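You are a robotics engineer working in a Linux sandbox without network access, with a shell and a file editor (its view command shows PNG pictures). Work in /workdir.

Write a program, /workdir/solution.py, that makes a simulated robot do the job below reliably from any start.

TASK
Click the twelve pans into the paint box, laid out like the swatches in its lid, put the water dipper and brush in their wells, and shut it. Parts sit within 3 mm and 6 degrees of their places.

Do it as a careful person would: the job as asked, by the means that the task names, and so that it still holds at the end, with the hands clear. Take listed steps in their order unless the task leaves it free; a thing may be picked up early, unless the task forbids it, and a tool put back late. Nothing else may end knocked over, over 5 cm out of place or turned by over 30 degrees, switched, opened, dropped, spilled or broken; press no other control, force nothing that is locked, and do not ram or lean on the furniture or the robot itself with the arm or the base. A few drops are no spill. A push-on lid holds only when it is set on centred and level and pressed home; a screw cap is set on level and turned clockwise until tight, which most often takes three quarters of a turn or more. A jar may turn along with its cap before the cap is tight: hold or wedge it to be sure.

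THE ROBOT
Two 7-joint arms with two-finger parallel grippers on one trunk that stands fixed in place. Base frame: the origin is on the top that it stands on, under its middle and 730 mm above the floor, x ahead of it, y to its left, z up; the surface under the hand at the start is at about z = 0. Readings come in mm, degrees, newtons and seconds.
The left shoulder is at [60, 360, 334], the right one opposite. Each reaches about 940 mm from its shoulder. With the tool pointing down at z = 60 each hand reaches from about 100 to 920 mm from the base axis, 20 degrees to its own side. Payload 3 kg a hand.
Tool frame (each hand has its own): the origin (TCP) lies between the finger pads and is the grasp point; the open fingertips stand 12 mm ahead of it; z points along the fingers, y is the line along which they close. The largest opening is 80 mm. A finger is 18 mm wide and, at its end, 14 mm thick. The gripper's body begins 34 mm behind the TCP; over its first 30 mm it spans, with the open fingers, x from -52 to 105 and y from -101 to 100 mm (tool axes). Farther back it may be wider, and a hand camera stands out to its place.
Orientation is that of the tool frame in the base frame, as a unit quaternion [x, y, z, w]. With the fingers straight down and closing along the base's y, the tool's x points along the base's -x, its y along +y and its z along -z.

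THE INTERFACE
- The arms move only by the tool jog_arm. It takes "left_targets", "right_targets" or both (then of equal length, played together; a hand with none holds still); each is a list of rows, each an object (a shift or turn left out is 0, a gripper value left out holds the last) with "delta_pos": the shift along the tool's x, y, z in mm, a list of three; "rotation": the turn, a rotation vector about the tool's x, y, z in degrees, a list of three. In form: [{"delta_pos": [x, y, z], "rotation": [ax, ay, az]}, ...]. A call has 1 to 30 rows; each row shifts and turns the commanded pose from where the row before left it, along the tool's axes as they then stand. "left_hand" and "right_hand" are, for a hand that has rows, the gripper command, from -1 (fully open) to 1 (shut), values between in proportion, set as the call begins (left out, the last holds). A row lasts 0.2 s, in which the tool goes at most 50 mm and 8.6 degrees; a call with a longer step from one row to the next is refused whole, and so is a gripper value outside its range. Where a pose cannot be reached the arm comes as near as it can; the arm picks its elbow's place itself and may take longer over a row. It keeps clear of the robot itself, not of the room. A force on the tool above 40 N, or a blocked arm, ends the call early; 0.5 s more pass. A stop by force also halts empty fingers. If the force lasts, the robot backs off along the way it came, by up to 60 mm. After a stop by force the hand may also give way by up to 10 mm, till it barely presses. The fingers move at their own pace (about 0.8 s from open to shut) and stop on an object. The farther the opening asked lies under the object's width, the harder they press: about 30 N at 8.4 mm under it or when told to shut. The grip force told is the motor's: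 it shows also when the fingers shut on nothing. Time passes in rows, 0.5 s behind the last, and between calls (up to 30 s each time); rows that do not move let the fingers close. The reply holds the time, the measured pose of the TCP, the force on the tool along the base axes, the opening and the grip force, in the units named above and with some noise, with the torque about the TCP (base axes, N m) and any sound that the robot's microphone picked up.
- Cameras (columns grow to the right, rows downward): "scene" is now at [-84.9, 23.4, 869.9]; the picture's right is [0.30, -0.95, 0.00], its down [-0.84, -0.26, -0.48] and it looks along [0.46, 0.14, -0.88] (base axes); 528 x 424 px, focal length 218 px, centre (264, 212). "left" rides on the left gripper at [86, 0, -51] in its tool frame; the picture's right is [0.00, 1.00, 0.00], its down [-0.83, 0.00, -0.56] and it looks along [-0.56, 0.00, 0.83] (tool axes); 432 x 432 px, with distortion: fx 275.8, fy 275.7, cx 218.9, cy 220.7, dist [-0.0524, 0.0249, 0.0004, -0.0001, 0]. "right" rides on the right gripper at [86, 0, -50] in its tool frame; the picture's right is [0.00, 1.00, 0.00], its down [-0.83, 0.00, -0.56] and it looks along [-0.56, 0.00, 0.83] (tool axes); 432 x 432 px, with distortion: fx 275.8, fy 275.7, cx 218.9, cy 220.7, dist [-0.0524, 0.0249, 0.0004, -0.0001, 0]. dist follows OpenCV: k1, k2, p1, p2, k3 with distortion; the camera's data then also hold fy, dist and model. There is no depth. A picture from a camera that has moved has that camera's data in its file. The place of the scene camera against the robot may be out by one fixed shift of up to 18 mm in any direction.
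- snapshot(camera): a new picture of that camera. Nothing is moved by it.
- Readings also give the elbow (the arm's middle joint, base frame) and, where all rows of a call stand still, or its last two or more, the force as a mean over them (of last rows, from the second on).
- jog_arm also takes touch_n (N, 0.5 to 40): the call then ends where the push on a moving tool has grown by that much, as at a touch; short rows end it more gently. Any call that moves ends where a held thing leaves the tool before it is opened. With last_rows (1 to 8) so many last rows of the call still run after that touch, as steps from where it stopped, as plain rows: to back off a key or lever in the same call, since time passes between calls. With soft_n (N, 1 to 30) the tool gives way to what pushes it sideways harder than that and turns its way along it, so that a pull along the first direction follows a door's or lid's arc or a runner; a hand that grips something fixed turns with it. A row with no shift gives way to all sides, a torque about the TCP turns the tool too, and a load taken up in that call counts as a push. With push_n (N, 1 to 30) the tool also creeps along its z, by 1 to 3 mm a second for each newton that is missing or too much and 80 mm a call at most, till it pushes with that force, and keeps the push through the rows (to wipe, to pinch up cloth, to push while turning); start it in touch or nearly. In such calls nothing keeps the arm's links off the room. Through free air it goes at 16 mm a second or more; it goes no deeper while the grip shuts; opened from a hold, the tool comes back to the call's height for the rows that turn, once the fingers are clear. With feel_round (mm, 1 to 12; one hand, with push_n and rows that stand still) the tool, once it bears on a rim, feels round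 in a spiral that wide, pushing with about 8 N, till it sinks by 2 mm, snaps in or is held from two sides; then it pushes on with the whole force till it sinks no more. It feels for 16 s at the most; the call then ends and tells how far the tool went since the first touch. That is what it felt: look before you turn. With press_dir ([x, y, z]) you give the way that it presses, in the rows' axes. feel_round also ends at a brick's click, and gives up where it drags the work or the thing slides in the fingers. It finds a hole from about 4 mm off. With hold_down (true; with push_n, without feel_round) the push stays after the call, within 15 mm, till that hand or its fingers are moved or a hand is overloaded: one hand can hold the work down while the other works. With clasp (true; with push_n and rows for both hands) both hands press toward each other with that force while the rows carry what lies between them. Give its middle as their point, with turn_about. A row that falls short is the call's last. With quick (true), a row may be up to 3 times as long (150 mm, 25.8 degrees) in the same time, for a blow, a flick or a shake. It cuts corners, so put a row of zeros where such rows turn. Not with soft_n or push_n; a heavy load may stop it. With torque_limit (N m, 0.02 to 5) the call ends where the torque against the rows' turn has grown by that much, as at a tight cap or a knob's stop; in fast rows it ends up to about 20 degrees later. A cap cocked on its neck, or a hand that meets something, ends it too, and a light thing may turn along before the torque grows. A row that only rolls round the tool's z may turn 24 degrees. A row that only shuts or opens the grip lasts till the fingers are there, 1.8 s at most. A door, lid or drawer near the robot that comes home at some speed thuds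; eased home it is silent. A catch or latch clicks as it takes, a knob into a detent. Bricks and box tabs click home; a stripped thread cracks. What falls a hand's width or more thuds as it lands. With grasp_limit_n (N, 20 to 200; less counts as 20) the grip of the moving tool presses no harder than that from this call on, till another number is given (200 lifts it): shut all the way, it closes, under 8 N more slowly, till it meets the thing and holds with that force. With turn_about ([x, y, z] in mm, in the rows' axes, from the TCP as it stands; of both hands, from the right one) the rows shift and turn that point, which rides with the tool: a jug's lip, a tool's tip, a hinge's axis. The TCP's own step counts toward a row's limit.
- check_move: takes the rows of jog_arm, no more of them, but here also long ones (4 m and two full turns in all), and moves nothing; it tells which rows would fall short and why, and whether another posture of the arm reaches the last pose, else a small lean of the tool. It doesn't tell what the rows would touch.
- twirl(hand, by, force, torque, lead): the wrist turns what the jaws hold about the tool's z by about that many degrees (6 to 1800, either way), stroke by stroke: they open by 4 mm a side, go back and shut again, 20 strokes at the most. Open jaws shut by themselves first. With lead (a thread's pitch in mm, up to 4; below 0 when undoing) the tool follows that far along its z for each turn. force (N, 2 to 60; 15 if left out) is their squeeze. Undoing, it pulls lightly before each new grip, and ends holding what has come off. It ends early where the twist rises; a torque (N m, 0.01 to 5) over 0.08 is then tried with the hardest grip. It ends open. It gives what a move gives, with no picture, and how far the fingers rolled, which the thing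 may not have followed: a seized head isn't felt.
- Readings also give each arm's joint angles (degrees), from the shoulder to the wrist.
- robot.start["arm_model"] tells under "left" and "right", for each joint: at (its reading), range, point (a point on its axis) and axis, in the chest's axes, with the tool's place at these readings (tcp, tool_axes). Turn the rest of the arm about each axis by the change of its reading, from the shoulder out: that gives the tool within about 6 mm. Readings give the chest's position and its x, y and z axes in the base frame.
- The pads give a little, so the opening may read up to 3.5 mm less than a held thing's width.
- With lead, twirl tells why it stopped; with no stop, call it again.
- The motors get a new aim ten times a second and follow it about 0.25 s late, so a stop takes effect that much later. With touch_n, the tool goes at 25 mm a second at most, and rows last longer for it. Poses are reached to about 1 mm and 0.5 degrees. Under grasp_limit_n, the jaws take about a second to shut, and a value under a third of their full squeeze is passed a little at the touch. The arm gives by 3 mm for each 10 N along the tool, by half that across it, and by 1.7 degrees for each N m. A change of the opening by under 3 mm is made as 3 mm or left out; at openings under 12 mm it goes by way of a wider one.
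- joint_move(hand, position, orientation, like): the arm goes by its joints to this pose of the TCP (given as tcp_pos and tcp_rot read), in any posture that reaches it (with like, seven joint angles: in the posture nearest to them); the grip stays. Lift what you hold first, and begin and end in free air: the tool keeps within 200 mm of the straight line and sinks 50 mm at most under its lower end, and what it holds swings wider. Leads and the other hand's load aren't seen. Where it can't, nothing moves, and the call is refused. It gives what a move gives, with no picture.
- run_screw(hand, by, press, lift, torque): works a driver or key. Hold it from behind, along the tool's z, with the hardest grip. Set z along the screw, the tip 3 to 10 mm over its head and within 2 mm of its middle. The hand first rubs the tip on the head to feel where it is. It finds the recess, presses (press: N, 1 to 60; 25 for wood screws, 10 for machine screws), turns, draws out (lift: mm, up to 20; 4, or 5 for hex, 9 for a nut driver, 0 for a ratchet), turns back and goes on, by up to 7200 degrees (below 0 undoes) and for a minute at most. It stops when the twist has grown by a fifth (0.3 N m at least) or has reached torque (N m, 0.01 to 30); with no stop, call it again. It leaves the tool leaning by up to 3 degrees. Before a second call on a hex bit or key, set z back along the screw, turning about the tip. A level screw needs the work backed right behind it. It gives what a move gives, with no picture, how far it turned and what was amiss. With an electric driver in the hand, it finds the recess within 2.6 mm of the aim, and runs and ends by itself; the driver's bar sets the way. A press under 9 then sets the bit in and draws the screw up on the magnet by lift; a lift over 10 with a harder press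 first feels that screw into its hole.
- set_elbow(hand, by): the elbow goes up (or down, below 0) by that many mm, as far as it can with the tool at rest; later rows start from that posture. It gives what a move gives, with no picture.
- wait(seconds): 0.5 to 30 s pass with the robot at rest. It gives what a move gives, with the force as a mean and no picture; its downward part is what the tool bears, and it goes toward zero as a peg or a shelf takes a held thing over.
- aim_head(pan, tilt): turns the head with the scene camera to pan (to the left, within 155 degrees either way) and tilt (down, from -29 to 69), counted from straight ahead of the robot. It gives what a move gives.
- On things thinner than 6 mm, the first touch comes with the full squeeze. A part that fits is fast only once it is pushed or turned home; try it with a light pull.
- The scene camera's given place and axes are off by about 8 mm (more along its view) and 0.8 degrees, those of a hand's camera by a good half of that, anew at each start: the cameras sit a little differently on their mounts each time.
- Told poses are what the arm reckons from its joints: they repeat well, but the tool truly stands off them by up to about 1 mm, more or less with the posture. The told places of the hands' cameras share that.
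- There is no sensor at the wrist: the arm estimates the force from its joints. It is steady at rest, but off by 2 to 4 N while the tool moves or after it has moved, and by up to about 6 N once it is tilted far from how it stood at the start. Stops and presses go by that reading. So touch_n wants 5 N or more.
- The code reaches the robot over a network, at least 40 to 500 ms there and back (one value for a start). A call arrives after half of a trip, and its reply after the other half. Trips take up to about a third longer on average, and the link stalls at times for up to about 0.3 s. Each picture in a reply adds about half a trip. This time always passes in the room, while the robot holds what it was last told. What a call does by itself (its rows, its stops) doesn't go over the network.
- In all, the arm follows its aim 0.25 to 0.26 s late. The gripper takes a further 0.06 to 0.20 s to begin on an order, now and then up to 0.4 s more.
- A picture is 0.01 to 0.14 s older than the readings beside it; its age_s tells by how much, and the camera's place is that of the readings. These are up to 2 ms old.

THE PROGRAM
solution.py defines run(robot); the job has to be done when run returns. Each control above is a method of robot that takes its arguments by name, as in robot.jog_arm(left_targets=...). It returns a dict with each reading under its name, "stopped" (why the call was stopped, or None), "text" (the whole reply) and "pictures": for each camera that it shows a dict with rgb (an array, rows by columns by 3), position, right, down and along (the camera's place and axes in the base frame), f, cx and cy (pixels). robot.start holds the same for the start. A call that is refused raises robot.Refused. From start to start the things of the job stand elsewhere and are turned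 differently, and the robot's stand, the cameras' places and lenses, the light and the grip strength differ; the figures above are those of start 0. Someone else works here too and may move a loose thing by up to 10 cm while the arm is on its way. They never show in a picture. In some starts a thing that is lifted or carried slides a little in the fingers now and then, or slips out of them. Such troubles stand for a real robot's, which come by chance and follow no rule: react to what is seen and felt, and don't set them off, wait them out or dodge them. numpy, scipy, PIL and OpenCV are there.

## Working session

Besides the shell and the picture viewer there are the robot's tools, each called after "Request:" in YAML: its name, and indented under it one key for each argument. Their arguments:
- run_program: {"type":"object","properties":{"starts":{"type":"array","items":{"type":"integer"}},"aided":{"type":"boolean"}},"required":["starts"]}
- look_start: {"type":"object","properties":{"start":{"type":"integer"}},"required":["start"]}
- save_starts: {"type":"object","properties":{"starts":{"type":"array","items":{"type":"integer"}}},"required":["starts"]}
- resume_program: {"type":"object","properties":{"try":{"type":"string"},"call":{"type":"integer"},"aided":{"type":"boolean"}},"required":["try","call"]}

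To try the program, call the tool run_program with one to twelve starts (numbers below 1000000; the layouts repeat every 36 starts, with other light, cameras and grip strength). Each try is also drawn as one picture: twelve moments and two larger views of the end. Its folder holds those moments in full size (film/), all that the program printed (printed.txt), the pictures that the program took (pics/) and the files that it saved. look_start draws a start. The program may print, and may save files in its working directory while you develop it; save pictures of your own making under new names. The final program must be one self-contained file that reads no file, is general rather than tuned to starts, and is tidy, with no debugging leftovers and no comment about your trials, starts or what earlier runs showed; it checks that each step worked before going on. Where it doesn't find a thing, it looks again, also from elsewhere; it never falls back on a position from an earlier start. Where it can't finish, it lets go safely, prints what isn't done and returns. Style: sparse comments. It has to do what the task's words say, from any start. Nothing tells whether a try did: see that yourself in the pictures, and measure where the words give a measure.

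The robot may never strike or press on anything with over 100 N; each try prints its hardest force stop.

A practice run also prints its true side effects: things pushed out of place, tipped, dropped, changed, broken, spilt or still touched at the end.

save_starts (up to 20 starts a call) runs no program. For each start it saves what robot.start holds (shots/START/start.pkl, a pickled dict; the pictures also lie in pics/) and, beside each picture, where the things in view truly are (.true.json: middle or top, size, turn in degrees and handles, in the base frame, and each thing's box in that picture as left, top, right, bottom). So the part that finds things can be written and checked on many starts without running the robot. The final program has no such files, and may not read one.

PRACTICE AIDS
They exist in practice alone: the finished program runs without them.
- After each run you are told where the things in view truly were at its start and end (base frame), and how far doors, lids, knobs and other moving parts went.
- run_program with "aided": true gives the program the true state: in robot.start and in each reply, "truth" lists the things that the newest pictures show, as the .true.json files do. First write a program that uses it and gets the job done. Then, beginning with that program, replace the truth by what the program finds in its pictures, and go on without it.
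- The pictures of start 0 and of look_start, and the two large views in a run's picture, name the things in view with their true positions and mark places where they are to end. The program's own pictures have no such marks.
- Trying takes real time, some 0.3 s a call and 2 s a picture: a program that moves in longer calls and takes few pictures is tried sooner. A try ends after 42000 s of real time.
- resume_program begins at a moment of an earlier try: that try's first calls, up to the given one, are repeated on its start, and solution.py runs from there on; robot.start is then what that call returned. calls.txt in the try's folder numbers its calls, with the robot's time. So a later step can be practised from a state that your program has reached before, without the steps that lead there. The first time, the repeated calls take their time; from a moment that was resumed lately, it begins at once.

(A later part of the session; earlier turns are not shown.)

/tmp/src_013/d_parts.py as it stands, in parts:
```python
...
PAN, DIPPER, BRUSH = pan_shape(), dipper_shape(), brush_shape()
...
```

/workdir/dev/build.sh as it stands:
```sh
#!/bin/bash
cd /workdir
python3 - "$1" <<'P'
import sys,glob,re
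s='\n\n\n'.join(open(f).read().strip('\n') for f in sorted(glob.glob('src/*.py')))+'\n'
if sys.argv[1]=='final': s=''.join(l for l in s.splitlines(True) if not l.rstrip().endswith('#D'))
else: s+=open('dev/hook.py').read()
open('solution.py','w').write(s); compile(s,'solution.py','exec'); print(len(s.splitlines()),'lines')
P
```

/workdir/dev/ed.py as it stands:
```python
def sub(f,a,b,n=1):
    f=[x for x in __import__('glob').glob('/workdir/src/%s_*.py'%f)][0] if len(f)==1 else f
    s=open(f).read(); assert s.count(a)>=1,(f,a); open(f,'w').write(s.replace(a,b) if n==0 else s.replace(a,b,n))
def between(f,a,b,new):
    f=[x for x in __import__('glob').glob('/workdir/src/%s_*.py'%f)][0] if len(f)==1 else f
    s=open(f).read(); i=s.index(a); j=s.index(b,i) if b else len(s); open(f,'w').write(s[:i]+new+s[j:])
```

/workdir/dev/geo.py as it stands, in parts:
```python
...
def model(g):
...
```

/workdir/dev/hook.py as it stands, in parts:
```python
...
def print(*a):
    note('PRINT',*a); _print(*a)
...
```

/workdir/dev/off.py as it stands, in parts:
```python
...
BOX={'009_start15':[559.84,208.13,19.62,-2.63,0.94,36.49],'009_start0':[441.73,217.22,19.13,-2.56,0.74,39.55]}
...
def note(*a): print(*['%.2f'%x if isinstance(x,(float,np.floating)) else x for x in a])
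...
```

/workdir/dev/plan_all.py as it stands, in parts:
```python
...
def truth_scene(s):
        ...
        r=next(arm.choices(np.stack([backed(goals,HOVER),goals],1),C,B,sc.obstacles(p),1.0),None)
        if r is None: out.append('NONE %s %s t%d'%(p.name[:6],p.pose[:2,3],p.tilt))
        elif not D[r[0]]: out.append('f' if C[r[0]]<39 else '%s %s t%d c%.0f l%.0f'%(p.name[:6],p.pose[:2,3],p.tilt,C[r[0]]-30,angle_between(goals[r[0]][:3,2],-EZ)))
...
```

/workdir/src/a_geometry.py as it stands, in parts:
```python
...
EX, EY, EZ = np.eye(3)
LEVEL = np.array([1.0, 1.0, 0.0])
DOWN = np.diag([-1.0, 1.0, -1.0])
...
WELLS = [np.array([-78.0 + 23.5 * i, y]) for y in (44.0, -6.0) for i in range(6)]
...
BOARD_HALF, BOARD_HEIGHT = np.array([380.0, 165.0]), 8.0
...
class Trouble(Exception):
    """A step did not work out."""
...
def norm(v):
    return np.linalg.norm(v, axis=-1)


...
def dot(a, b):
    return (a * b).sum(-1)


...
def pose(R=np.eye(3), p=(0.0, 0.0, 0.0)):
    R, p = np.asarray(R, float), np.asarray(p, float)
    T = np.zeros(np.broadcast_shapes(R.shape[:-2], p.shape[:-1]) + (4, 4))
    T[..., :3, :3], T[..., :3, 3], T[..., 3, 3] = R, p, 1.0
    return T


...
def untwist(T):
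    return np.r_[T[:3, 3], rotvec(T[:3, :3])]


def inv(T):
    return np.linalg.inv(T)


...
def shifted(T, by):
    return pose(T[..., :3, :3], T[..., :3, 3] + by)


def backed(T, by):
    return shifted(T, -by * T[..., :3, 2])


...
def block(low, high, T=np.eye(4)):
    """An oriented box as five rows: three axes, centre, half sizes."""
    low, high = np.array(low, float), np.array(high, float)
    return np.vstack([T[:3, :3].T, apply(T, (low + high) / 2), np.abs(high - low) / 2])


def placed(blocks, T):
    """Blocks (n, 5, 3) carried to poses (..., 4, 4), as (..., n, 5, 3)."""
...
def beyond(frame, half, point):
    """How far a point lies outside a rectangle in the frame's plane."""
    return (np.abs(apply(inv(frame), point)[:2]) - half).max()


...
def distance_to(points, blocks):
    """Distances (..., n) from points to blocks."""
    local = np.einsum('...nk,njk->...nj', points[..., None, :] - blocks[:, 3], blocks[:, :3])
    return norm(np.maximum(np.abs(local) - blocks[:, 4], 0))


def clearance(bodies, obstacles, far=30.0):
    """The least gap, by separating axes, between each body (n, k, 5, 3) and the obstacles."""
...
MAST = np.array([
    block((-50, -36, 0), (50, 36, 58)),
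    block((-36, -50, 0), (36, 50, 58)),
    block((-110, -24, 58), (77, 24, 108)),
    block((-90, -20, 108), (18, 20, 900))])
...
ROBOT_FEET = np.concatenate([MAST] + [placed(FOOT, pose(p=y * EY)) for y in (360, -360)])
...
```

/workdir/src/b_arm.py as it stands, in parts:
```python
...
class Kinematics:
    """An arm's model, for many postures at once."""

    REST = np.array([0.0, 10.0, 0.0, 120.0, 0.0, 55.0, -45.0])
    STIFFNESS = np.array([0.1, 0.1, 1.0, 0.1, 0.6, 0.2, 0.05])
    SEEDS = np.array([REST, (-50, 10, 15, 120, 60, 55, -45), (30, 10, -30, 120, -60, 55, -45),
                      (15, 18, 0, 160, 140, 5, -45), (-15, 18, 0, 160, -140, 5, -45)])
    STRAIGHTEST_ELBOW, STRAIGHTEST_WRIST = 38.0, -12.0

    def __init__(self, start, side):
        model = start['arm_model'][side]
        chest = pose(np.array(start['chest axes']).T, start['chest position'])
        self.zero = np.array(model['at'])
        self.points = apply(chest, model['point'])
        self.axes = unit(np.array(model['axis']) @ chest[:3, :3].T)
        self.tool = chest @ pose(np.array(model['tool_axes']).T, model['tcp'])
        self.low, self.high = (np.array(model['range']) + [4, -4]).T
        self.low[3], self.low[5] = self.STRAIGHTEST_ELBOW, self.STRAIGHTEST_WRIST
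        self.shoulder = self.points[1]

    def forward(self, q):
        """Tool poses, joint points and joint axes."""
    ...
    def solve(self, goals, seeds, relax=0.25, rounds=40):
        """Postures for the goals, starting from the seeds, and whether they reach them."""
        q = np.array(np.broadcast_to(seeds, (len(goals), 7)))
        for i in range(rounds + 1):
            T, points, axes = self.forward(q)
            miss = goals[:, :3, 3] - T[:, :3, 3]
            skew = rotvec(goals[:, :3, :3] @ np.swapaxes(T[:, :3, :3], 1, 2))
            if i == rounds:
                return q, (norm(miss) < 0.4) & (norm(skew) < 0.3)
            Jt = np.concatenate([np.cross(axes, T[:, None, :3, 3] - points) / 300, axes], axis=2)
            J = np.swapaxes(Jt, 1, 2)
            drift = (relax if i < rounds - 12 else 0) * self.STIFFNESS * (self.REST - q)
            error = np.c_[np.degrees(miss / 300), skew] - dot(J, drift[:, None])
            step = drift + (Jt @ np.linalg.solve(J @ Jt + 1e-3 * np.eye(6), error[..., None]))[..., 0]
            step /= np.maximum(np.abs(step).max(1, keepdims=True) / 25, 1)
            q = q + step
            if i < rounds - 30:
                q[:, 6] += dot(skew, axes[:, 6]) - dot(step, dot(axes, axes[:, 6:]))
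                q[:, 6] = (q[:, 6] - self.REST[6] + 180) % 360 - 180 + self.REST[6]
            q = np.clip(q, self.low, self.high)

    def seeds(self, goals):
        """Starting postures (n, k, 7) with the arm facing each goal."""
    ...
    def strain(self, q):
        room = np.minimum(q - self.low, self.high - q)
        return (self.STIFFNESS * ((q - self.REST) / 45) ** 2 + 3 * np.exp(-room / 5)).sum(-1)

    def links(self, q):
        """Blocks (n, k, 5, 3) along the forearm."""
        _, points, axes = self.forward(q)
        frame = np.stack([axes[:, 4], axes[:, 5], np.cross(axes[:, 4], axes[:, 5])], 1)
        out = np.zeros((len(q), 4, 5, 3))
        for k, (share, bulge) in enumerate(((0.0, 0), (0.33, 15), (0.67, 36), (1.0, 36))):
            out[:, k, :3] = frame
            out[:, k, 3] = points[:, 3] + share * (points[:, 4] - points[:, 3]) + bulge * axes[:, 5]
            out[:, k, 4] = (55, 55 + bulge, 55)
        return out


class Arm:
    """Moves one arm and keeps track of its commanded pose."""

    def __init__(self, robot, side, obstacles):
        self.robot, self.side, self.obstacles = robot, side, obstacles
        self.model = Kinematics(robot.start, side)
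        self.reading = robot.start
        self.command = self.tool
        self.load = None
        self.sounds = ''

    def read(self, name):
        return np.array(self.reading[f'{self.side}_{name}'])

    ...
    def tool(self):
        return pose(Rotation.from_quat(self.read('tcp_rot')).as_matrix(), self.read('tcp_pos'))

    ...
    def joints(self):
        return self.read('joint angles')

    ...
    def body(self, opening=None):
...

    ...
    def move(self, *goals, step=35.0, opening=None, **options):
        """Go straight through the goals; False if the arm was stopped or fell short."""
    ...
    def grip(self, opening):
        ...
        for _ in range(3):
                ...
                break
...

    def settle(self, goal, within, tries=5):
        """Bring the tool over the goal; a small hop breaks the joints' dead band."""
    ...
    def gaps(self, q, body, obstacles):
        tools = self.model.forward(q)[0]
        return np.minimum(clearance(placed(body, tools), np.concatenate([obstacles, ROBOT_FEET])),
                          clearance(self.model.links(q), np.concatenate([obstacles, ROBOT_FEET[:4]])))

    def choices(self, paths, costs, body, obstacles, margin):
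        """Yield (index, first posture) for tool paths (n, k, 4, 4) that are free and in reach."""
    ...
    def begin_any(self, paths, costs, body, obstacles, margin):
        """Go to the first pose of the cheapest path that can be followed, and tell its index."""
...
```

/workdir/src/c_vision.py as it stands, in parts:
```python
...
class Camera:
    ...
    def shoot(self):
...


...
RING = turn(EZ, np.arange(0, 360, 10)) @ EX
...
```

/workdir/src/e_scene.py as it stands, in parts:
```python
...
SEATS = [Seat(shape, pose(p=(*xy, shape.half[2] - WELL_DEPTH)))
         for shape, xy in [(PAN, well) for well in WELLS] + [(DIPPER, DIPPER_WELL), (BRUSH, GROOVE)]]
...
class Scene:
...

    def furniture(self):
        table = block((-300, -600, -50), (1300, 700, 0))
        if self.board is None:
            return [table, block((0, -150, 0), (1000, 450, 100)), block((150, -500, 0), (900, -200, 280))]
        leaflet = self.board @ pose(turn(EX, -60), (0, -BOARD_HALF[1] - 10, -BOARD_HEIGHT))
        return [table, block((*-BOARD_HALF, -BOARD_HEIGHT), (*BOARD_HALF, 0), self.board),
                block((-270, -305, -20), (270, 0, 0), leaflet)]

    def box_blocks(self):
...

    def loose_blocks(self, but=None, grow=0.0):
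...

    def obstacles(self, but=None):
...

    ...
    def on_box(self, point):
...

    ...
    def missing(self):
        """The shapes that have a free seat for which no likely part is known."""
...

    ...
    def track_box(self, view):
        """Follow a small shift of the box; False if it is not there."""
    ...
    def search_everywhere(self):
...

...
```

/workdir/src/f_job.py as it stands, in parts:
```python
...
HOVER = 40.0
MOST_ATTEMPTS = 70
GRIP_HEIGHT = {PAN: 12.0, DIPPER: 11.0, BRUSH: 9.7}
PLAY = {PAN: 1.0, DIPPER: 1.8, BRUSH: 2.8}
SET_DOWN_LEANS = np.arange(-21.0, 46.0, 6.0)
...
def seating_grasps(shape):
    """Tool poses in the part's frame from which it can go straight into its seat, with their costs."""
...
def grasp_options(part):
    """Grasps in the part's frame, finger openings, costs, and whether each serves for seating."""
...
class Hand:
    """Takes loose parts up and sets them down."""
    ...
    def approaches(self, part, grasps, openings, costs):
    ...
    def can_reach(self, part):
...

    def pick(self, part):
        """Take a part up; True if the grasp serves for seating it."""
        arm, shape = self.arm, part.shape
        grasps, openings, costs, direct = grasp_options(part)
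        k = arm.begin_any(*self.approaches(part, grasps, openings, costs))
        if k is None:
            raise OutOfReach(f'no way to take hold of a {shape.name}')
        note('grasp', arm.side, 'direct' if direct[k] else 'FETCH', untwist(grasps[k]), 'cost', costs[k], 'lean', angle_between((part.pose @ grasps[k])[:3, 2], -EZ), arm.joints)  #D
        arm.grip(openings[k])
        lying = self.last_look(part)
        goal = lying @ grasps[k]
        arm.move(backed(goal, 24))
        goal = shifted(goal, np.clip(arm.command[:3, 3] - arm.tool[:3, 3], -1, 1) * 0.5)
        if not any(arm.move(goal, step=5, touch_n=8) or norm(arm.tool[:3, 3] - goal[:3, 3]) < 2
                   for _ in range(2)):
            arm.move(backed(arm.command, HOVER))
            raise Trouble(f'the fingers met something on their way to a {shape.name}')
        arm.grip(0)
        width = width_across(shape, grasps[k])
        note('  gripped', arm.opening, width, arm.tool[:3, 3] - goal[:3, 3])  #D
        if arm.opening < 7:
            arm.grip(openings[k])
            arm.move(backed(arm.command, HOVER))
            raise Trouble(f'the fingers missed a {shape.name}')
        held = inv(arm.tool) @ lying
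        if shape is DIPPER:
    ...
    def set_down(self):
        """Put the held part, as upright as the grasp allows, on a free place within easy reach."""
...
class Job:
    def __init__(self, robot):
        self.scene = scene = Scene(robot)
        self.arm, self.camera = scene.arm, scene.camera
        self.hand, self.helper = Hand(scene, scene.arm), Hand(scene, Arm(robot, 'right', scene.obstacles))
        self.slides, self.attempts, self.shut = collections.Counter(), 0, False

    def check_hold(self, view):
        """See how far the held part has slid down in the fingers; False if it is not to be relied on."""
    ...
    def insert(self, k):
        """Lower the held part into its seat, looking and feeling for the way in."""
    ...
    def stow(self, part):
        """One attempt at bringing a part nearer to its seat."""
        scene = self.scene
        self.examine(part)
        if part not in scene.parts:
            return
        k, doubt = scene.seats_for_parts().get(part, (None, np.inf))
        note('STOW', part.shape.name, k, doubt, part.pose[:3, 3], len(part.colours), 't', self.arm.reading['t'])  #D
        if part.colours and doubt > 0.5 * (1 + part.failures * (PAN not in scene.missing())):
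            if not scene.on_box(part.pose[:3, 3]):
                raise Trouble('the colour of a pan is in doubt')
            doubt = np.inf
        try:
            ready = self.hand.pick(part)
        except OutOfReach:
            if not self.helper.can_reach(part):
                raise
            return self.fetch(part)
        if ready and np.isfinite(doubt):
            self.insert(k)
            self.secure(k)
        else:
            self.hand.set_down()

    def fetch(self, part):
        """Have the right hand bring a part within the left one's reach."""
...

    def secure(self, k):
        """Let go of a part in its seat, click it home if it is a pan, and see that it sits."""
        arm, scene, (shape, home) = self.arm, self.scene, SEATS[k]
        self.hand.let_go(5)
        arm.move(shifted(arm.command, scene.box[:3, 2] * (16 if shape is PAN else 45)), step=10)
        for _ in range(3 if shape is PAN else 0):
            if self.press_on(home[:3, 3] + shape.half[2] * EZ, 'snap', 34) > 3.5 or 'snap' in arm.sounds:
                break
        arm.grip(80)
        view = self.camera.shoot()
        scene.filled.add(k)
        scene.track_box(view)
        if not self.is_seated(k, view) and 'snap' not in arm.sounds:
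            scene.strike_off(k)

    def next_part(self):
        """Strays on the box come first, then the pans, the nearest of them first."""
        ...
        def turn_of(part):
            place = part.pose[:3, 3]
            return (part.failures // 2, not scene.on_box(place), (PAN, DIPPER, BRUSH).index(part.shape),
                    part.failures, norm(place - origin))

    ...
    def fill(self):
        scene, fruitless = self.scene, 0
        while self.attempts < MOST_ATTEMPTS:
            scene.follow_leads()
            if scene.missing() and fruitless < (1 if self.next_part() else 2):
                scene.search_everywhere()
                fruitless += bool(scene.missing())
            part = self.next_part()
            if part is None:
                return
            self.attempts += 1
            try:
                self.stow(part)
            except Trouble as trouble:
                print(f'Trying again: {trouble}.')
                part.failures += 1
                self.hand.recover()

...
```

View /workdir/v/a.png

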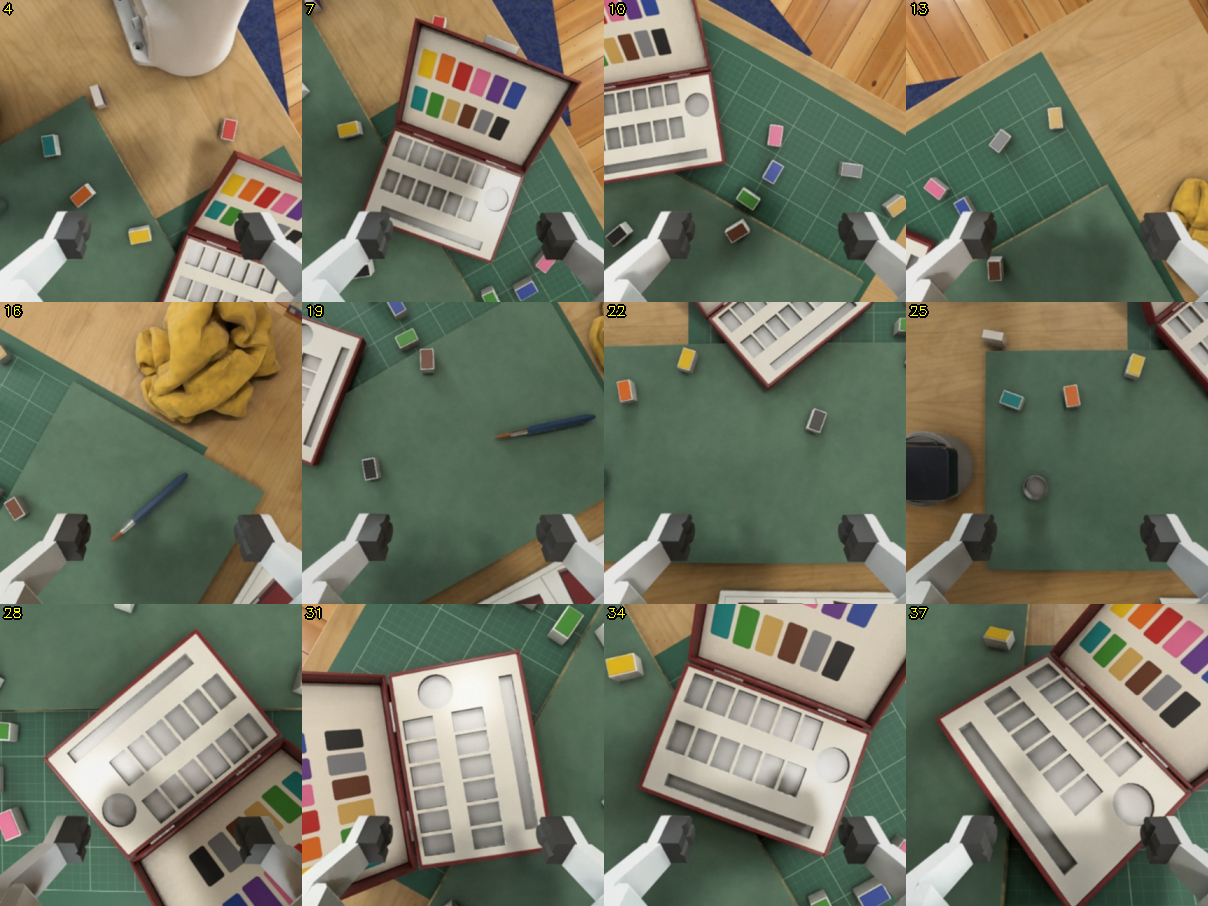

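```bash
cd /workdir && python3 - <<'E'
import sys; sys.path.insert(0,'dev')
from ed import *
sub('e','''                block((-270, -305, -20), (270, 0, 0), leaflet)]''','''                block((-270, -305, -20), (310, 0, 0), leaflet), block((410, -90, 0), (600, 110, 55), self.board)]''')
sub('e','''    def furniture(self):
''','''    def furniture(self):
        """The table, the board, and the room kept clear for the leaflet and the rags beside it."""
''')
sub('f','''            if not self.helper.can_reach(part):
                raise
            return self.fetch(part)
''','''            if self.helper.can_reach(part):
                return self.fetch(part)
            if part.failures:
                self.make_room(part)
            raise
''')
sub('f','''    def secure(self, k):''','''    def make_room(self, part):
        """Move a close neighbour, or else the box, away from a part that neither hand gets at."""
        scene, place = self.scene, part.pose[:3, 3]
        for other, bounds in zip(scene.parts, scene.loose_blocks()):
            if other is not part and distance_to(place, bounds[None]) < 45 and self.hand.can_reach(other):
                self.hand.pick(other)
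                return self.hand.set_down()
        if distance_to(place + 60 * EZ, np.array(scene.box_blocks())).min() < 110:
            self.draw_box_from(place)

    def draw_box_from(self, place):
        """Slide the box a little way by one of its pans, without taking it further off the board."""
        arm, scene, box = self.arm, self.scene, self.scene.box
        shifts = BOX_LEEWAY * RING - self.box_drawn
        moved = placed(scene.box_blocks(), pose(p=shifts))
        free = clearance(moved, np.array(scene.furniture()[2:] + scene.loose_blocks() + list(ROBOT_FEET))) > 2
        limit = max(beyond(scene.board, BOARD_HALF, box[:3, 3]), -60)
        ways = [i for i in np.flatnonzero(free) if beyond(scene.board, BOARD_HALF, box[:3, 3] + shifts[i]) <= limit]
        pans = [k for k in scene.filled if SEATS[k].shape is PAN]
        if not ways or not pans:
            return
        shift = shifts[max(ways, key=lambda i: distance_to(place + 40 * EZ, moved[i]).min())]
        k = min(pans, key=lambda k: norm(WELLS[k] - (0, 40)))
        goals = box @ SEATS[k].pose @ seating_grasps(PAN)[0]
        paths = np.stack([backed(goals, HOVER), goals, shifted(goals, shift)], 1)
        i = arm.begin_any(paths, np.zeros(len(paths)), arm.body(), np.array(scene.furniture()), 1.0)
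        if i is None or not scene.track_box(self.camera.shoot()):
            return
        goal = scene.box @ inv(box) @ goals[i]
        note('DRAW BOX', shift, k)  #D
        arm.grip(36)
        arm.move(backed(goal, 12), step=15)
        arm.settle(backed(goal, 12), 0.5)
        self.hand.reach_down(goal)
        arm.grip(0)
        arm.move(shifted(arm.command, shift), step=3)
        self.box_drawn += (arm.tool - goal)[:3, 3] * LEVEL
        scene.box = arm.tool @ inv(goal) @ scene.box
        self.secure(k)

    def secure(self, k):''')
sub('f','''        if not any(arm.move(goal, step=5, touch_n=8) or norm(arm.tool[:3, 3] - goal[:3, 3]) < 2
                   for _ in range(2)):
            arm.move(backed(arm.command, HOVER))
            raise Trouble(f'the fingers met something on their way to a {shape.name}')
''','''        self.reach_down(goal)
''')
sub('f','''    def pick(self, part):''','''    def reach_down(self, goal):
        arm = self.arm
        for _ in range(2):
            if arm.move(goal, step=5, touch_n=8) or norm(arm.tool[:3, 3] - goal[:3, 3]) < 2:
                return
        arm.move(backed(arm.command, HOVER))
        raise Trouble('the fingers met something on their way down')

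    def pick(self, part):''')
sub('f','MOST_ATTEMPTS = 70\n','MOST_ATTEMPTS = 70\nBOX_LEEWAY = 36.0\n')
sub('f',"collections.Counter(), 0, False\n","collections.Counter(), 0, False\n        self.box_drawn = np.zeros(3)\n")
sub('f','''            return (part.failures // 2, not scene.on_box(place), (PAN, DIPPER, BRUSH).index(part.shape),
                    part.failures, norm(place - origin))''','''            stray = scene.on_box(place) and part.failures < 2
            return not stray, (PAN, DIPPER, BRUSH).index(part.shape), part.failures, norm(place - origin)''')
sub('f','''            if scene.missing() and fruitless < (1 if self.next_part() else 2):
                scene.search_everywhere()
                fruitless += bool(scene.missing())
            part = self.next_part()
''','''            part = self.next_part()
            if scene.missing() and fruitless < (1 if part and part.shape is PAN else 2):
                scene.search_everywhere()
                fruitless += bool(scene.missing())
                part = self.next_part()
''')
sub('dev/plan_all.py',"        if r is None: out","        if r is None and Hand(sc,Arm(sc.arm.robot,'right',sc.obstacles)).can_reach(p): out.append('RIGHT '+p.name[:6])\n        elif r is None: out")
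E
dev/build.sh dev; python3 dev/plan_all.py | cut -c1-190 | sed 's/ lid.*\]\] / /'
```

```text
1858 lines
0 14 8.2s f|NONE red pa [222. 334.] t0|f|f|f
1 14 4.3s f|f|f|f|purple [64. 57.] t25 c9 l25
2 14 4.1s f|f|f|f|f|f|waterc [862. -39.] t0 c16 l30
3 14 3.9s f|gray p [866. 190.] t90 c18 l14|f|f
4 14 4.3s f|f|f|f|f
5 14 4.4s f|f|f|f
6 14 4.1s f|f|f|f|f
7 14 4.1s f|f|f|f|f|f|f
8 14 4.5s f|f|f|f|f|f|f|f
9 14 4.1s f|f|f|f|f|f
10 13 3.7s f|f|f|f|f
11 14 4.5s f|f|f|f|teal p [ 56. 134.] t90 c27 l45
12 14 3.9s f|f|f|f|f
13 14 3.8s f|f|f|f|f
14 13 3.4s f|f|RIGHT waterc
15 14 3.2s f|f|f|gray p [904. 183.] t31 c14 l31|f|waterc [835. -37.] t0 c15 l30
16 14 3.4s f|f|f|f|f
17 14 3.7s f|f|f|f|f
18 14 3.8s f|f|f|f|f
19 14 3.7s f|f|f|f|beige  [926. 246.] t90 c40 l30
20 14 3.8s f|f|f|f|f|f
21 14 3.9s f|f|f|f|f|f|f|f
22 14 4.1s f|f|f|f|f|f
23 12 3.6s f|f|f|f|f
24 14 4.4s f|f|f|f|orange [164. 180.] t24 c12 l10|f
25 14 3.8s f|f|f|f|f
26 14 4.1s f|f|f|f|f
27 14 4.1s f|f|f
28 14 3.9s f|f|beige  [849. 197.] t90 c18 l14|f|waterc [799. -85.] t0 c9 l23
29 14 4.0s f|f|f
30 14 3.9s f|f|f|f|f|f|f
31 14 3.9s f|f|f|f|f|f
32 9 2.4s f|f|f
33 14 3.9s f|f|f|f|f
34 14 3.9s f|f|f|f|f|waterc [782. -24.] t0 c13 l15
35 11 3.8s f|f|f|f|f|NONE waterc [862. -14.] t0
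```

```bash
cd /workdir && cat > /tmp/t4.py <<'E'
import sys; sys.path.insert(0,'/workdir/dev')
from plan_all import *
for s in (35,14):
  sc=truth_scene(s); p=[p for p in sc.parts if 'brush' in p.name][0]; sc.parts=[p]
  G,O,C,D=grasp_options(p)
  for h in (Hand(sc,Arm(sc.arm.robot,'right',sc.obstacles)),Hand(sc,sc.arm)):
    paths,costs,B,obs,m=h.approaches(p,G,O,C); model=h.arm.model
    n=0
    for i,q in h.arm.choices(paths,costs,B,np.delete(obs,2,0),m):
        q,_=model.solve(paths[i,1:],q,0,10); L=model.links(q)[0]
        print(s,h.arm.side,untwist(G[i])[:3],'%.0f'%C[i],q.round(),clearance(L[:,None],obs[2:3]),L[3,3].round()); n+=1
        if n>7: break
E
python3 /tmp/t4.py
```

```text
35 right [40.68 -0.   11.47] 38 [[ 16.  73.   8.  53.   7.  35. -38.]] [ 0.93 -7.37  5.87 18.72] [694. -87. 198.]
35 right [41.5  -0.   11.06] 40 [[ 12.  71.  14.  61.  10.  24. -44.]] [ 13.6  -11.49  -1.57   8.06] [681. -95. 184.]
35 right [40.62 -0.56 11.47] 41 [[ 18.  72.   6.  56.   4.  31. -22.]] [10.3  -4.12  6.87 17.54] [683. -80. 190.]
35 right [40.78 -0.59 10.63] 40 [[ 20.  77.   3.  43.   2.  46. -19.]] [-19.32  -7.62  12.72  30.  ] [700. -71. 205.]
35 right [39.77 -0.38 11.76] 40 [[ 20.  78.   3.  42.   2.  46. -19.]] [-21.41  -8.15  12.86  30.  ] [701. -70. 207.]
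35 right [40.62  0.56 11.47] 41 [[ 15.  76.  10.  47.  10.  42. -52.]] [-14.75 -14.3    1.78  17.38] [707. -93. 206.]
35 right [40.6  -1.16 10.63] 42 [[22. 76.  1. 45.  1. 44. -5.]] [-12.4   -1.59  17.9   30.  ] [694. -65. 202.]
35 right [13.42 -0.73 11.06] 39 [[  17.   77.   10.   49.    2.   25. -202.]] [-22.95 -14.2    1.14  16.04] [684. -71. 170.]
14 right [-37.68   0.    11.47] 35 [[ 13.  76.  10.  46.  10.  43. -56.]] [ 2.72 14.24 26.3  30.  ] [ 721. -124.  209.]
14 right [-54.85   0.    10.63] 36 [[ 14.  76.   6.  45.   6.  50. -52.]] [ 2.04 14.28 26.9  30.  ] [ 723. -124.  217.]
14 right [-54.68   0.    11.47] 37 [[ 10.  72.  11.  55.  10.  40. -58.]] [ 6.25 13.03 20.03 26.82] [ 714. -137.  210.]
14 right [-53.81   0.    11.76] 36 [[ 14.  76.   6.  44.   6.  50. -52.]] [ 2.05 14.75 27.82 30.  ] [ 723. -123.  218.]
14 right [-38.5    0.    11.06] 37 [[  8.  74.  16.  54.  14.  34. -63.]] [ 5.44 13.74 22.28 30.  ] [ 713. -135.  200.]
14 right [-37.62   0.56  11.47] 38 [[ 13.  73.   9.  53.   8.  36. -42.]] [10.17 19.08 28.26 30.  ] [ 707. -117.  200.]
14 right [-16.62   0.56  11.47] 36 [[ 16.  81.   8.  39.   8.  42. -40.]] [-1.41 14.8  30.   30.  ] [ 716. -101.  199.]
14 right [-16.45   1.09  11.47] 38 [[ 17.  77.   5.  45.   5.  36. -25.]] [ 9.58 23.4  30.   30.  ] [705. -94. 191.]
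```

```bash
cd /workdir && python3 - <<'E'
import sys; sys.path.insert(0,'dev')
from ed import *
between('b','    def links(self','\n\nclass Arm','''    def link_gaps(self, q, obstacles):
        """How far balls round the elbow, the forearm and the wrist stay from the obstacles."""
        _, points, axes = self.forward(q)
        elbow = [points[:, 3] + aside * axes[:, 3] for aside in (-55, 0, 55)]
        forearm = [points[:, 4] - back * axes[:, 4] + aside * axes[:, 5]
                   for back in range(0, 301, 60) for aside in (0, 70) if back + aside < 310]
        return distance_to(np.stack(elbow + forearm, 1), obstacles).min((1, 2)) - 66
''')
sub('b','''                          clearance(self.model.links(q), np.concatenate([obstacles, ROBOT_FEET[:4]])))''','''                          self.model.link_gaps(q, np.concatenate([obstacles, MAST])))''')
sub('b','''        self.shoulder = self.points[1]
''','''        self.shoulder = self.points[1]
        self.rest = self.REST + (side == 'right') * self.ELBOW_OFF_LEAFLET
''')
sub('b','''    STIFFNESS =''','''    ELBOW_OFF_LEAFLET = np.array([0.0, 0.0, -30.0, 0.0, -20.0, 0.0, 0.0])
    STIFFNESS =''')
sub('b','(self.REST - q)','(self.rest - q)')
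sub('b','(q - self.REST) / 45','(q - self.rest) / 45')
sub('/tmp/t4.py',"; L=model.links(q)[0]","")
sub('/tmp/t4.py',"clearance(L[:,None],obs[2:3]),L[3,3].round())","model.link_gaps(q,obs[2:3]),model.forward(q)[1][0,3].round())")
E
python3 /tmp/t4.py; python3 dev/plan_all.py | cut -c1-190 | sed 's/ lid.*\]\] / /' | grep "NONE\|RIGHT\|lid"
```

```text
35 right [40.68 -0.   11.47] 38 [[ 20.  73.   3.  53.  15.  35. -41.]] [20.36] [ 366. -247.  348.]
35 right [41.5  -0.   11.06] 40 [[ 14.  71.  11.  61.  15.  24. -46.]] [12.57] [ 371. -264.  362.]
35 right [40.62 -0.56 11.47] 41 [[ 21.  72.   1.  56.  11.  31. -25.]] [28.29] [ 364. -241.  356.]
35 right [40.78 -0.59 10.63] 40 [[ 23.  77.  -4.  42.  11.  46. -22.]] [-0.81] [ 362. -236.  322.]
35 right [39.77 -0.38 11.76] 40 [[ 24.  78.  -5.  42.  11.  47. -22.]] [-2.85] [ 362. -236.  320.]
35 right [40.62  0.56 11.47] 41 [[ 19.  76.   3.  47.  18.  42. -55.]] [4.11] [ 368. -251.  332.]
35 right [40.6  -1.16 10.63] 42 [[25. 77. -6. 44.  9. 44. -7.]] [4.07] [ 360. -231.  327.]
35 right [13.2  -1.42 11.06] 41 [[  22.   76.    1.   51.    2.   23. -185.]] [-0.61] [ 362. -235.  328.]
14 right [-37.68   0.    11.47] 35 [[ 16.  76.   3.  46.  19.  44. -59.]] [-3.03] [ 373. -266.  330.]
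14 right [-54.85   0.    10.63] 36 [[ 18.  76.  -2.  44.  16.  50. -55.]] [3.12] [ 372. -262.  332.]
14 right [-53.81   0.    11.76] 36 [[ 18.  76.  -2.  44.  16.  51. -54.]] [2.12] [ 372. -262.  331.]
14 right [-54.68   0.    11.47] 37 [[ 14.  71.   5.  54.  19.  40. -61.]] [23.12] [ 374. -274.  357.]
14 right [-38.5    0.    11.06] 37 [[ 12.  73.  10.  54.  22.  35. -66.]] [9.93] [ 377. -280.  348.]
14 right [-37.62   0.56  11.47] 38 [[ 17.  73.   3.  53.  16.  37. -45.]] [15.09] [ 371. -262.  348.]
14 right [-16.45   1.09  11.47] 38 [[ 20.  77.  -1.  45.  13.  37. -28.]] [-3.83] [ 367. -248.  323.]
14 right [-38.5    0.    11.06] 36 [[ 15.  73.   5.  53.  29.  37. 111.]] [13.63] [ 374. -271.  348.]
Still running in the background as job /tmp/bash_jobs.1000/0c47059d3ae1 (pid 3523).
```

```bash
cd /workdir && kill -- -$(cat /tmp/bash_jobs.1000/0c47059d3ae1/pid); timeout 100 python3 -u dev/plan_all.py | cut -c1-150
```

```text
(no output)
```

```bash
cd /workdir && top -bn1 | head -12; timeout 40 python3 -u -X faulthandler -c "
import faulthandler; faulthandler.dump_traceback_later(25)
exec(open('dev/plan_all.py').read())" 2>&1 | cut -c1-150 | head -30
```

```text
top - 10:47:30 up  2:39,  0 users,  load average: 0.97, 0.97, 0.67
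Tasks: 81 total, 1 running, 80 sleep, 0 d-sleep, 0 stopped, 0 zombie
%Cpu(s):  0.0 us,  0.0 sy,  0.0 ni,100.0 id,  0.0 wa,  0.0 hi,  0.0 si,  0.0 st 
MiB Mem :   3984.7 total,   3440.1 free,    337.9 used,    430.0 buff/cache     
MiB Swap:      0.0 total,      0.0 free,      0.0 used.   3646.8 avail Mem 

  PID USER      PR  NI    VIRT    RES    SHR S  %CPU  %MEM     TIME+ COMMAND
    1 root      10 -10   65872  13776  10136 S   0.0   0.3   0:27.99 process_a+
    2 root      20   0       0      0      0 S   0.0   0.0   0:00.00 kthreadd
    3 root      20   0       0      0      0 S   0.0   0.0   0:00.00 pool_work+
    4 root       0 -20       0      0      0 I   0.0   0.0   0:00.00 kworker/R+
    5 root       0 -20       0      0      0 I   0.0   0.0   0:00.00 kworker/R+
Timeout (0:00:25)!
Thread 0x00007f0edf133780 (most recent call first):
  File "/workdir/src/a_geometry.py", line 142 in distance_to
  File "/workdir/src/a_geometry.py", line 148 in clearance
  File "/workdir/src/b_arm.py", line 182 in choices
  File "<string>", line 25 in <module>
  File "<string>", line 3 in <module>
```

```bash
cd /workdir && timeout 60 python3 - <<'E'
import sys; sys.path.insert(0,'/workdir/dev')
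from plan_all import *
sc=truth_scene(0); m=sc.arm.model
print(m.rest, m.link_gaps(sc.arm.joints[None],sc.obstacles()))
g=pose(DOWN,(500,100,100))[None]; print(m.solve(np.repeat(g,5,0),m.seeds(g)[0]))
E
sed -n 1,30p src/b_arm.py; sed -n '/def link_gaps/,/^class/p' src/b_arm.py
```

```text
[  0.  10.   0. 120.   0.  55. -45.] [248.8]
(array([[  29.47,   17.53,    1.03,  135.21,   -0.68,   27.26,   31.04],
       [  28.92,   17.54,    1.54,  135.21,   -1.02,   27.26,   31.28],
       [  29.79,   17.53,    0.73,  135.21,   -0.48,   27.26,   30.9 ],
       [  25.31,   17.6 ,    4.92,  135.19,   -3.24,   27.3 ,   32.86],
       [  98.77,   95.  , -134.65,  145.95, -114.95,  -12.  , -199.81]]), array([ True,  True,  True,  True, False]))
# The arm

class Kinematics:
    """An arm's model, for many postures at once."""

    REST = np.array([0.0, 10.0, 0.0, 120.0, 0.0, 55.0, -45.0])
    ELBOW_OFF_LEAFLET = np.array([0.0, 0.0, -30.0, 0.0, -20.0, 0.0, 0.0])
    STIFFNESS = np.array([0.1, 0.1, 1.0, 0.1, 0.6, 0.2, 0.05])
    SEEDS = np.array([REST, (-50, 10, 15, 120, 60, 55, -45), (30, 10, -30, 120, -60, 55, -45),
                      (15, 18, 0, 160, 140, 5, -45), (-15, 18, 0, 160, -140, 5, -45)])
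    STRAIGHTEST_ELBOW, STRAIGHTEST_WRIST = 38.0, -12.0

    def __init__(self, start, side):
        model = start['arm_model'][side]
        chest = pose(np.array(start['chest axes']).T, start['chest position'])
        self.zero = np.array(model['at'])
        self.points = apply(chest, model['point'])
        self.axes = unit(np.array(model['axis']) @ chest[:3, :3].T)
        self.tool = chest @ pose(np.array(model['tool_axes']).T, model['tcp'])
        self.low, self.high = (np.array(model['range']) + [4, -4]).T
        self.low[3], self.low[5] = self.STRAIGHTEST_ELBOW, self.STRAIGHTEST_WRIST
        self.shoulder = self.points[1]
        self.rest = self.REST + (side == 'right') * self.ELBOW_OFF_LEAFLET

    def forward(self, q):
        """Tool poses, joint points and joint axes."""
        T, points, axes = np.eye(4)[None], [], []
        for i, (point, axis) in enumerate(zip(self.points, self.axes)):
            R = turn(axis, q[:, i] - self.zero[i])
            T = T @ pose(R, point - R @ point)
    def link_gaps(self, q, obstacles):
        """How far balls round the elbow, the forearm and the wrist stay from the obstacles."""
        _, points, axes = self.forward(q)
        elbow = [points[:, 3] + aside * axes[:, 3] for aside in (-55, 0, 55)]
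        forearm = [points[:, 4] - back * axes[:, 4] + aside * axes[:, 5]
                   for back in range(0, 301, 60) for aside in (0, 70) if back + aside < 310]
        return distance_to(np.stack(elbow + forearm, 1), obstacles).min((1, 2)) - 66


class Arm:
```

```bash
cd /workdir && cat > /tmp/t5.py <<'E'
import sys; sys.path.insert(0,'/workdir/dev')
from plan_all import *
sc=truth_scene(0); h=Hand(sc,sc.arm)
for p in sorted(sc.parts,key=lambda p:((PAN,DIPPER,BRUSH).index(p.shape),norm(p.pose[:3,3]-sc.box[:3,3]))):
    t=time.time(); G,O,C,D=grasp_options(p); r=next(h.arm.choices(*h.approaches(p,G,O,C)),None)
    print(p.name,p.pose[:3,3],r and (C[r[0]],r[1].round()),'%.1f'%(time.time()-t),flush=True); sc.parts.remove(p)
E
timeout 100 python3 /tmp/t5.py; sed -n 20,28p dev/plan_all.py | cut -c1-120
```

```text
black paint pan [476.   56.   14.5] None 12.0
yellow paint pan [290.  146.   14.5] None 12.2
green paint pan [615.  198.    6.5] None 5.7
pink paint pan [603.  298.    6.5] None 10.5
blue paint pan [627.  251.    6.5] None 14.3
brown paint pan [625.  151.   14.5] None 15.9
red paint pan [222.  334.    6.5] None 4.0
orange paint pan [199.  102.   14.5] None 14.8
gray paint pan [725.  311.    6.5] (np.float64(35.44337567297407), array([-3., 69.,  5., 48.,  7., 91., 22.])) 0.7
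teal paint pan [113.   97.   14.5] None 8.0
if __name__=='__main__':
  for s in range(36):
    sc=truth_scene(s); arm=sc.arm; out=[]; t0=time.time(); n=len(sc.parts)
    for p in sorted(sc.parts,key=lambda p:((PAN,DIPPER,BRUSH).index(p.shape),norm(p.pose[:3,3]-sc.box[:3,3]))):
        G,O,C,D=grasp_options(p); sizes,so=np.unique(O,return_inverse=True); B=np.array([hand_blocks(x) for x in sizes])
        r=next(arm.choices(np.stack([backed(goals,HOVER),goals],1),C,B,sc.obstacles(p),1.0),None)
        if r is None and Hand(sc,Arm(sc.arm.robot,'right',sc.obstacles)).can_reach(p): out.append('RIGHT '+p.name[:6])
        elif r is None: out.append('NONE %s %s t%d'%(p.name[:6],p.pose[:2,3],p.tilt))
        elif not D[r[0]]: out.append('f' if C[r[0]]<39 else '%s %s t%d c%.0f l%.0f'%(p.name[:6],p.pose[:2,3],p.tilt,C[r[
```

```bash
cd /workdir && timeout 60 python3 - <<'E'
import sys; sys.path.insert(0,'/workdir/dev')
from plan_all import *
sc=truth_scene(0); m=sc.arm.model
g=pose(DOWN,(476,56,26))[None]; q,ok=m.solve(g,m.seeds(g)[0,0]); _,P,A=m.forward(q); print(q,P,A)
print([m.link_gaps(q,o[None]) for o in np.concatenate([sc.obstacles(),MAST])])
E
sed -n '/def gaps/,/def choices/p' src/b_arm.py
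```

```text
[[ 36.23  29.08  -0.07 132.17   0.1   18.74  36.06]] [[[ 59.86 359.82 334.  ]
  [ 59.86 359.82 334.  ]
  [183.77 269.05 610.2 ]
  [242.03 226.59 570.06]
  [404.86 107.88 232.99]
  [404.86 107.88 232.99]
  [476.    56.01 126.  ]]] [[[ 0.    0.   -1.  ]
  [ 0.59  0.81  0.  ]
  [-0.39  0.29 -0.87]
  [ 0.59  0.81  0.  ]
  [-0.26  0.19  0.95]
  [ 0.59  0.81  0.  ]
  [-0.    0.    1.  ]]]
[array([-64.89]), array([-66.]), array([156.12]), array([301.33]), array([-14.73]), array([117.55]), array([107.72]), array([200.85]), array([125.3]), array([140.93]), array([233.84]), array([117.9]), array([104.42]), array([177.32]), array([254.6]), array([123.27]), array([297.61]), array([103.07]), array([253.92]), array([63.89]), array([279.32]), array([56.96]), array([214.27]), array([-64.71]), array([327.52]), array([338.88]), array([291.58]), array([185.01])]
    def gaps(self, q, body, obstacles):
        tools = self.model.forward(q)[0]
        return np.minimum(clearance(placed(body, tools), np.concatenate([obstacles, ROBOT_FEET])),
                          self.model.link_gaps(q, np.concatenate([obstacles, MAST])))

    def choices(self, paths, costs, body, obstacles, margin):
```

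```bash
cd /workdir && python3 - <<'E'
import sys; sys.path.insert(0,'dev')
from ed import *
sub('b','''        forearm = [points[:, 4] - back * axes[:, 4] + aside * axes[:, 5]''','''        inward = axes[:, 4] * np.sign(dot(points[:, 3] - points[:, 4], axes[:, 4]))[:, None]
        forearm = [points[:, 4] + back * inward + aside * axes[:, 5]''')
E
dev/build.sh dev; timeout 300 python3 -u dev/plan_all.py | cut -c1-190 | sed 's/ lid.*\]\] / /' | grep "NONE\|RIGHT\|lid"
```

```text
1858 lines
0 14 9.7s f|NONE red pa [222. 334.] t0|f|f|f
14 13 4.5s f|f|RIGHT waterc
35 11 4.3s f|f|f|f|f|RIGHT waterc
```

Request:
run_program:
  starts: [0,14]
  aided: true

```text
start 0: the program ran to its end; ended at 1373 s after 949 calls; force stops 0; side effects: none; picture: runs/014_start0/film.png
truly, at the start (base frame, mm): paint box middle [441.0, 216.0, 12.0], turned 39.0 degrees; water dipper middle [148.0, -27.0, 17.0], turned 91.0 degrees; watercolor brush middle [724.0, -17.0, 14.0], turned 162.0 degrees; yellow paint pan middle [290.0, 146.0, 15.0], turned 162.0 degrees; orange paint pan middle [199.0, 102.0, 15.0], turned 10.0 degrees; red paint pan middle [222.0, 334.0, 7.0], turned -132.0 degrees; pink paint pan middle [603.0, 298.0, 7.0], turned -158.0 degrees; purple paint pan middle [85.0, 193.0, 10.0], turned -91.0 degrees; blue paint pan middle [627.0, 251.0, 7.0], turned 180.0 degrees; teal paint pan middle [113.0, 97.0, 15.0], turned -111.0 degrees; green paint pan middle [615.0, 198.0, 7.0], turned 86.0 degrees; beige paint pan middle [812.0, 299.0, 7.0], turned 156.0 degrees; brown paint pan middle [625.0, 151.0, 15.0], turned -27.0 degrees; gray paint pan middle [725.0, 311.0, 7.0], turned -67.0 degrees; black paint pan middle [476.0, 56.0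, 15.0], turned -20.0 degrees; green project board middle [450.0, 10.0, 4.0], turned -180.0 degrees
truly, at the end (base frame, mm): paint box middle [452.0, 181.0, 13.0], turned 36.0 degrees; water dipper middle [498.0, 243.0, 21.0], turned -155.0 degrees; watercolor brush middle [481.0, 143.0, 23.0], turned 36.0 degrees; yellow paint pan middle [363.0, 171.0, 22.0], turned 36.0 degrees; orange paint pan middle [382.0, 185.0, 22.0], turned -144.0 degrees; red paint pan middle [222.0, 334.0, 7.0], turned -132.0 degrees; pink paint pan middle [420.0, 212.0, 20.0], turned -143.0 degrees; purple paint pan middle [439.0, 226.0, 19.0], turned 36.0 degrees; blue paint pan middle [458.0, 240.0, 19.0], turned -144.0 degrees; teal paint pan middle [392.0, 131.0, 25.0], turned -142.0 degrees; green paint pan middle [411.0, 144.0, 24.0], turned 36.0 degrees; beige paint pan middle [430.0, 158.0, 23.0], turned 36.0 degrees; brown paint pan middle [449.0, 172.0, 22.0], turned 36.0 degrees; gray paint pan middle [468.0, 186.0, 22.0], turned -144.0 degrees; black paint pan middle [487.0, 200.0, 21.0], turned 36.0 degrees; green project board middle [453.0, 2.0, 4.0], turned -180.0 degrees
truly, parts that move: paint box lid turns from 0 (shut) to 150 (open) degrees: 150 at the start, 144.9 to 150 on the way, 150 at the end
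Trying again: no way to take hold of a pan.
Trying again: no way to take hold of a pan.
Trying again: no way to take hold of a pan.
Trying again: no way to take hold of a pan.
Trying again: no way to take hold of a pan.
Trying again: no way to take hold of a pan.
Not done: 1 pan not in place, lid not shut.
cpu 333 s, wall 1487 s, 950 calls, 145 pictures

start 14: the program ran to its end; ended at 815 s after 702 calls; force stops 0; side effects: none; picture: runs/014_start14/film.png
truly, at the start (base frame, mm): paint box middle [566.0, 133.0, 15.0], turned 9.0 degrees; water dipper middle [267.0, -21.0, 17.0], turned -155.0 degrees; watercolor brush middle [865.0, -46.0, 14.0], turned 63.0 degrees; yellow paint pan middle [393.0, 98.0, 15.0], turned 36.0 degrees; orange paint pan middle [328.0, 142.0, 15.0], turned -122.0 degrees; red paint pan middle [225.0, 131.0, 15.0], turned -26.0 degrees; pink paint pan middle [703.0, 146.0, 15.0], turned -172.0 degrees; purple paint pan middle [218.0, 261.0, 7.0], turned -158.0 degrees; blue paint pan middle [722.0, 83.0, 15.0], turned 171.0 degrees; teal paint pan middle [180.0, 60.0, 15.0], turned -164.0 degrees; green paint pan middle [781.0, 102.0, 15.0], turned 86.0 degrees; beige paint pan middle [906.0, 119.0, 15.0], turned -16.0 degrees; gray paint pan middle [813.0, 211.0, 7.0], turned -83.0 degrees; black paint pan middle [342.0, 59.0, 15.0], turned 180.0 degrees; paint box lid middle [545.0, 267.0, 44.0], turned to 150.0 degrees (shut 0.0, open 150.0); green project board middle [550.0, 10.0, 4.0], turned -180.0 degrees
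truly, at the end (base frame, mm): paint box middle [568.0, 132.0, 15.0], turned 9.0 degrees; water dipper middle [637.0, 165.0, 26.0], turned -42.0 degrees; watercolor brush middle [575.0, 84.0, 23.0], turned 9.0 degrees; yellow paint pan middle [484.0, 164.0, 24.0], turned 9.0 degrees; orange paint pan middle [507.0, 167.0, 24.0], turned -171.0 degrees; red paint pan middle [530.0, 171.0, 24.0], turned 9.0 degrees; pink paint pan middle [554.0, 175.0, 24.0], turned -171.0 degrees; purple paint pan middle [577.0, 178.0, 24.0], turned 9.0 degrees; blue paint pan middle [600.0, 182.0, 24.0], turned -171.0 degrees; teal paint pan middle [492.0, 114.0, 24.0], turned -171.0 degrees; green paint pan middle [515.0, 118.0, 24.0], turned 8.0 degrees; beige paint pan middle [538.0, 122.0, 24.0], turned 9.0 degrees; brown paint pan middle [562.0, 125.0, 24.0], turned 9.0 degrees; gray paint pan middle [585.0, 129.0, 24.0], turned -171.0 degrees; black paint pan middle [608.0, 133.0, 24.0], turned -171.0 degrees; paint box lid middle [568.0, 132.0, 35.0], turned to -0.0 degrees (shut 0.0, open 150.0)
truly, parts that move: paint box lid turns from 0 (shut) to 150 (open) degrees: 150 at the start, -0 to 150 on the way, -0 at the end
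Trying again: the part slipped out of the fingers.
Trying again: no way to carry a pan to its well.
The paint box is filled and shut.
cpu 45 s, wall 824 s, 703 calls, 85 pictures
```

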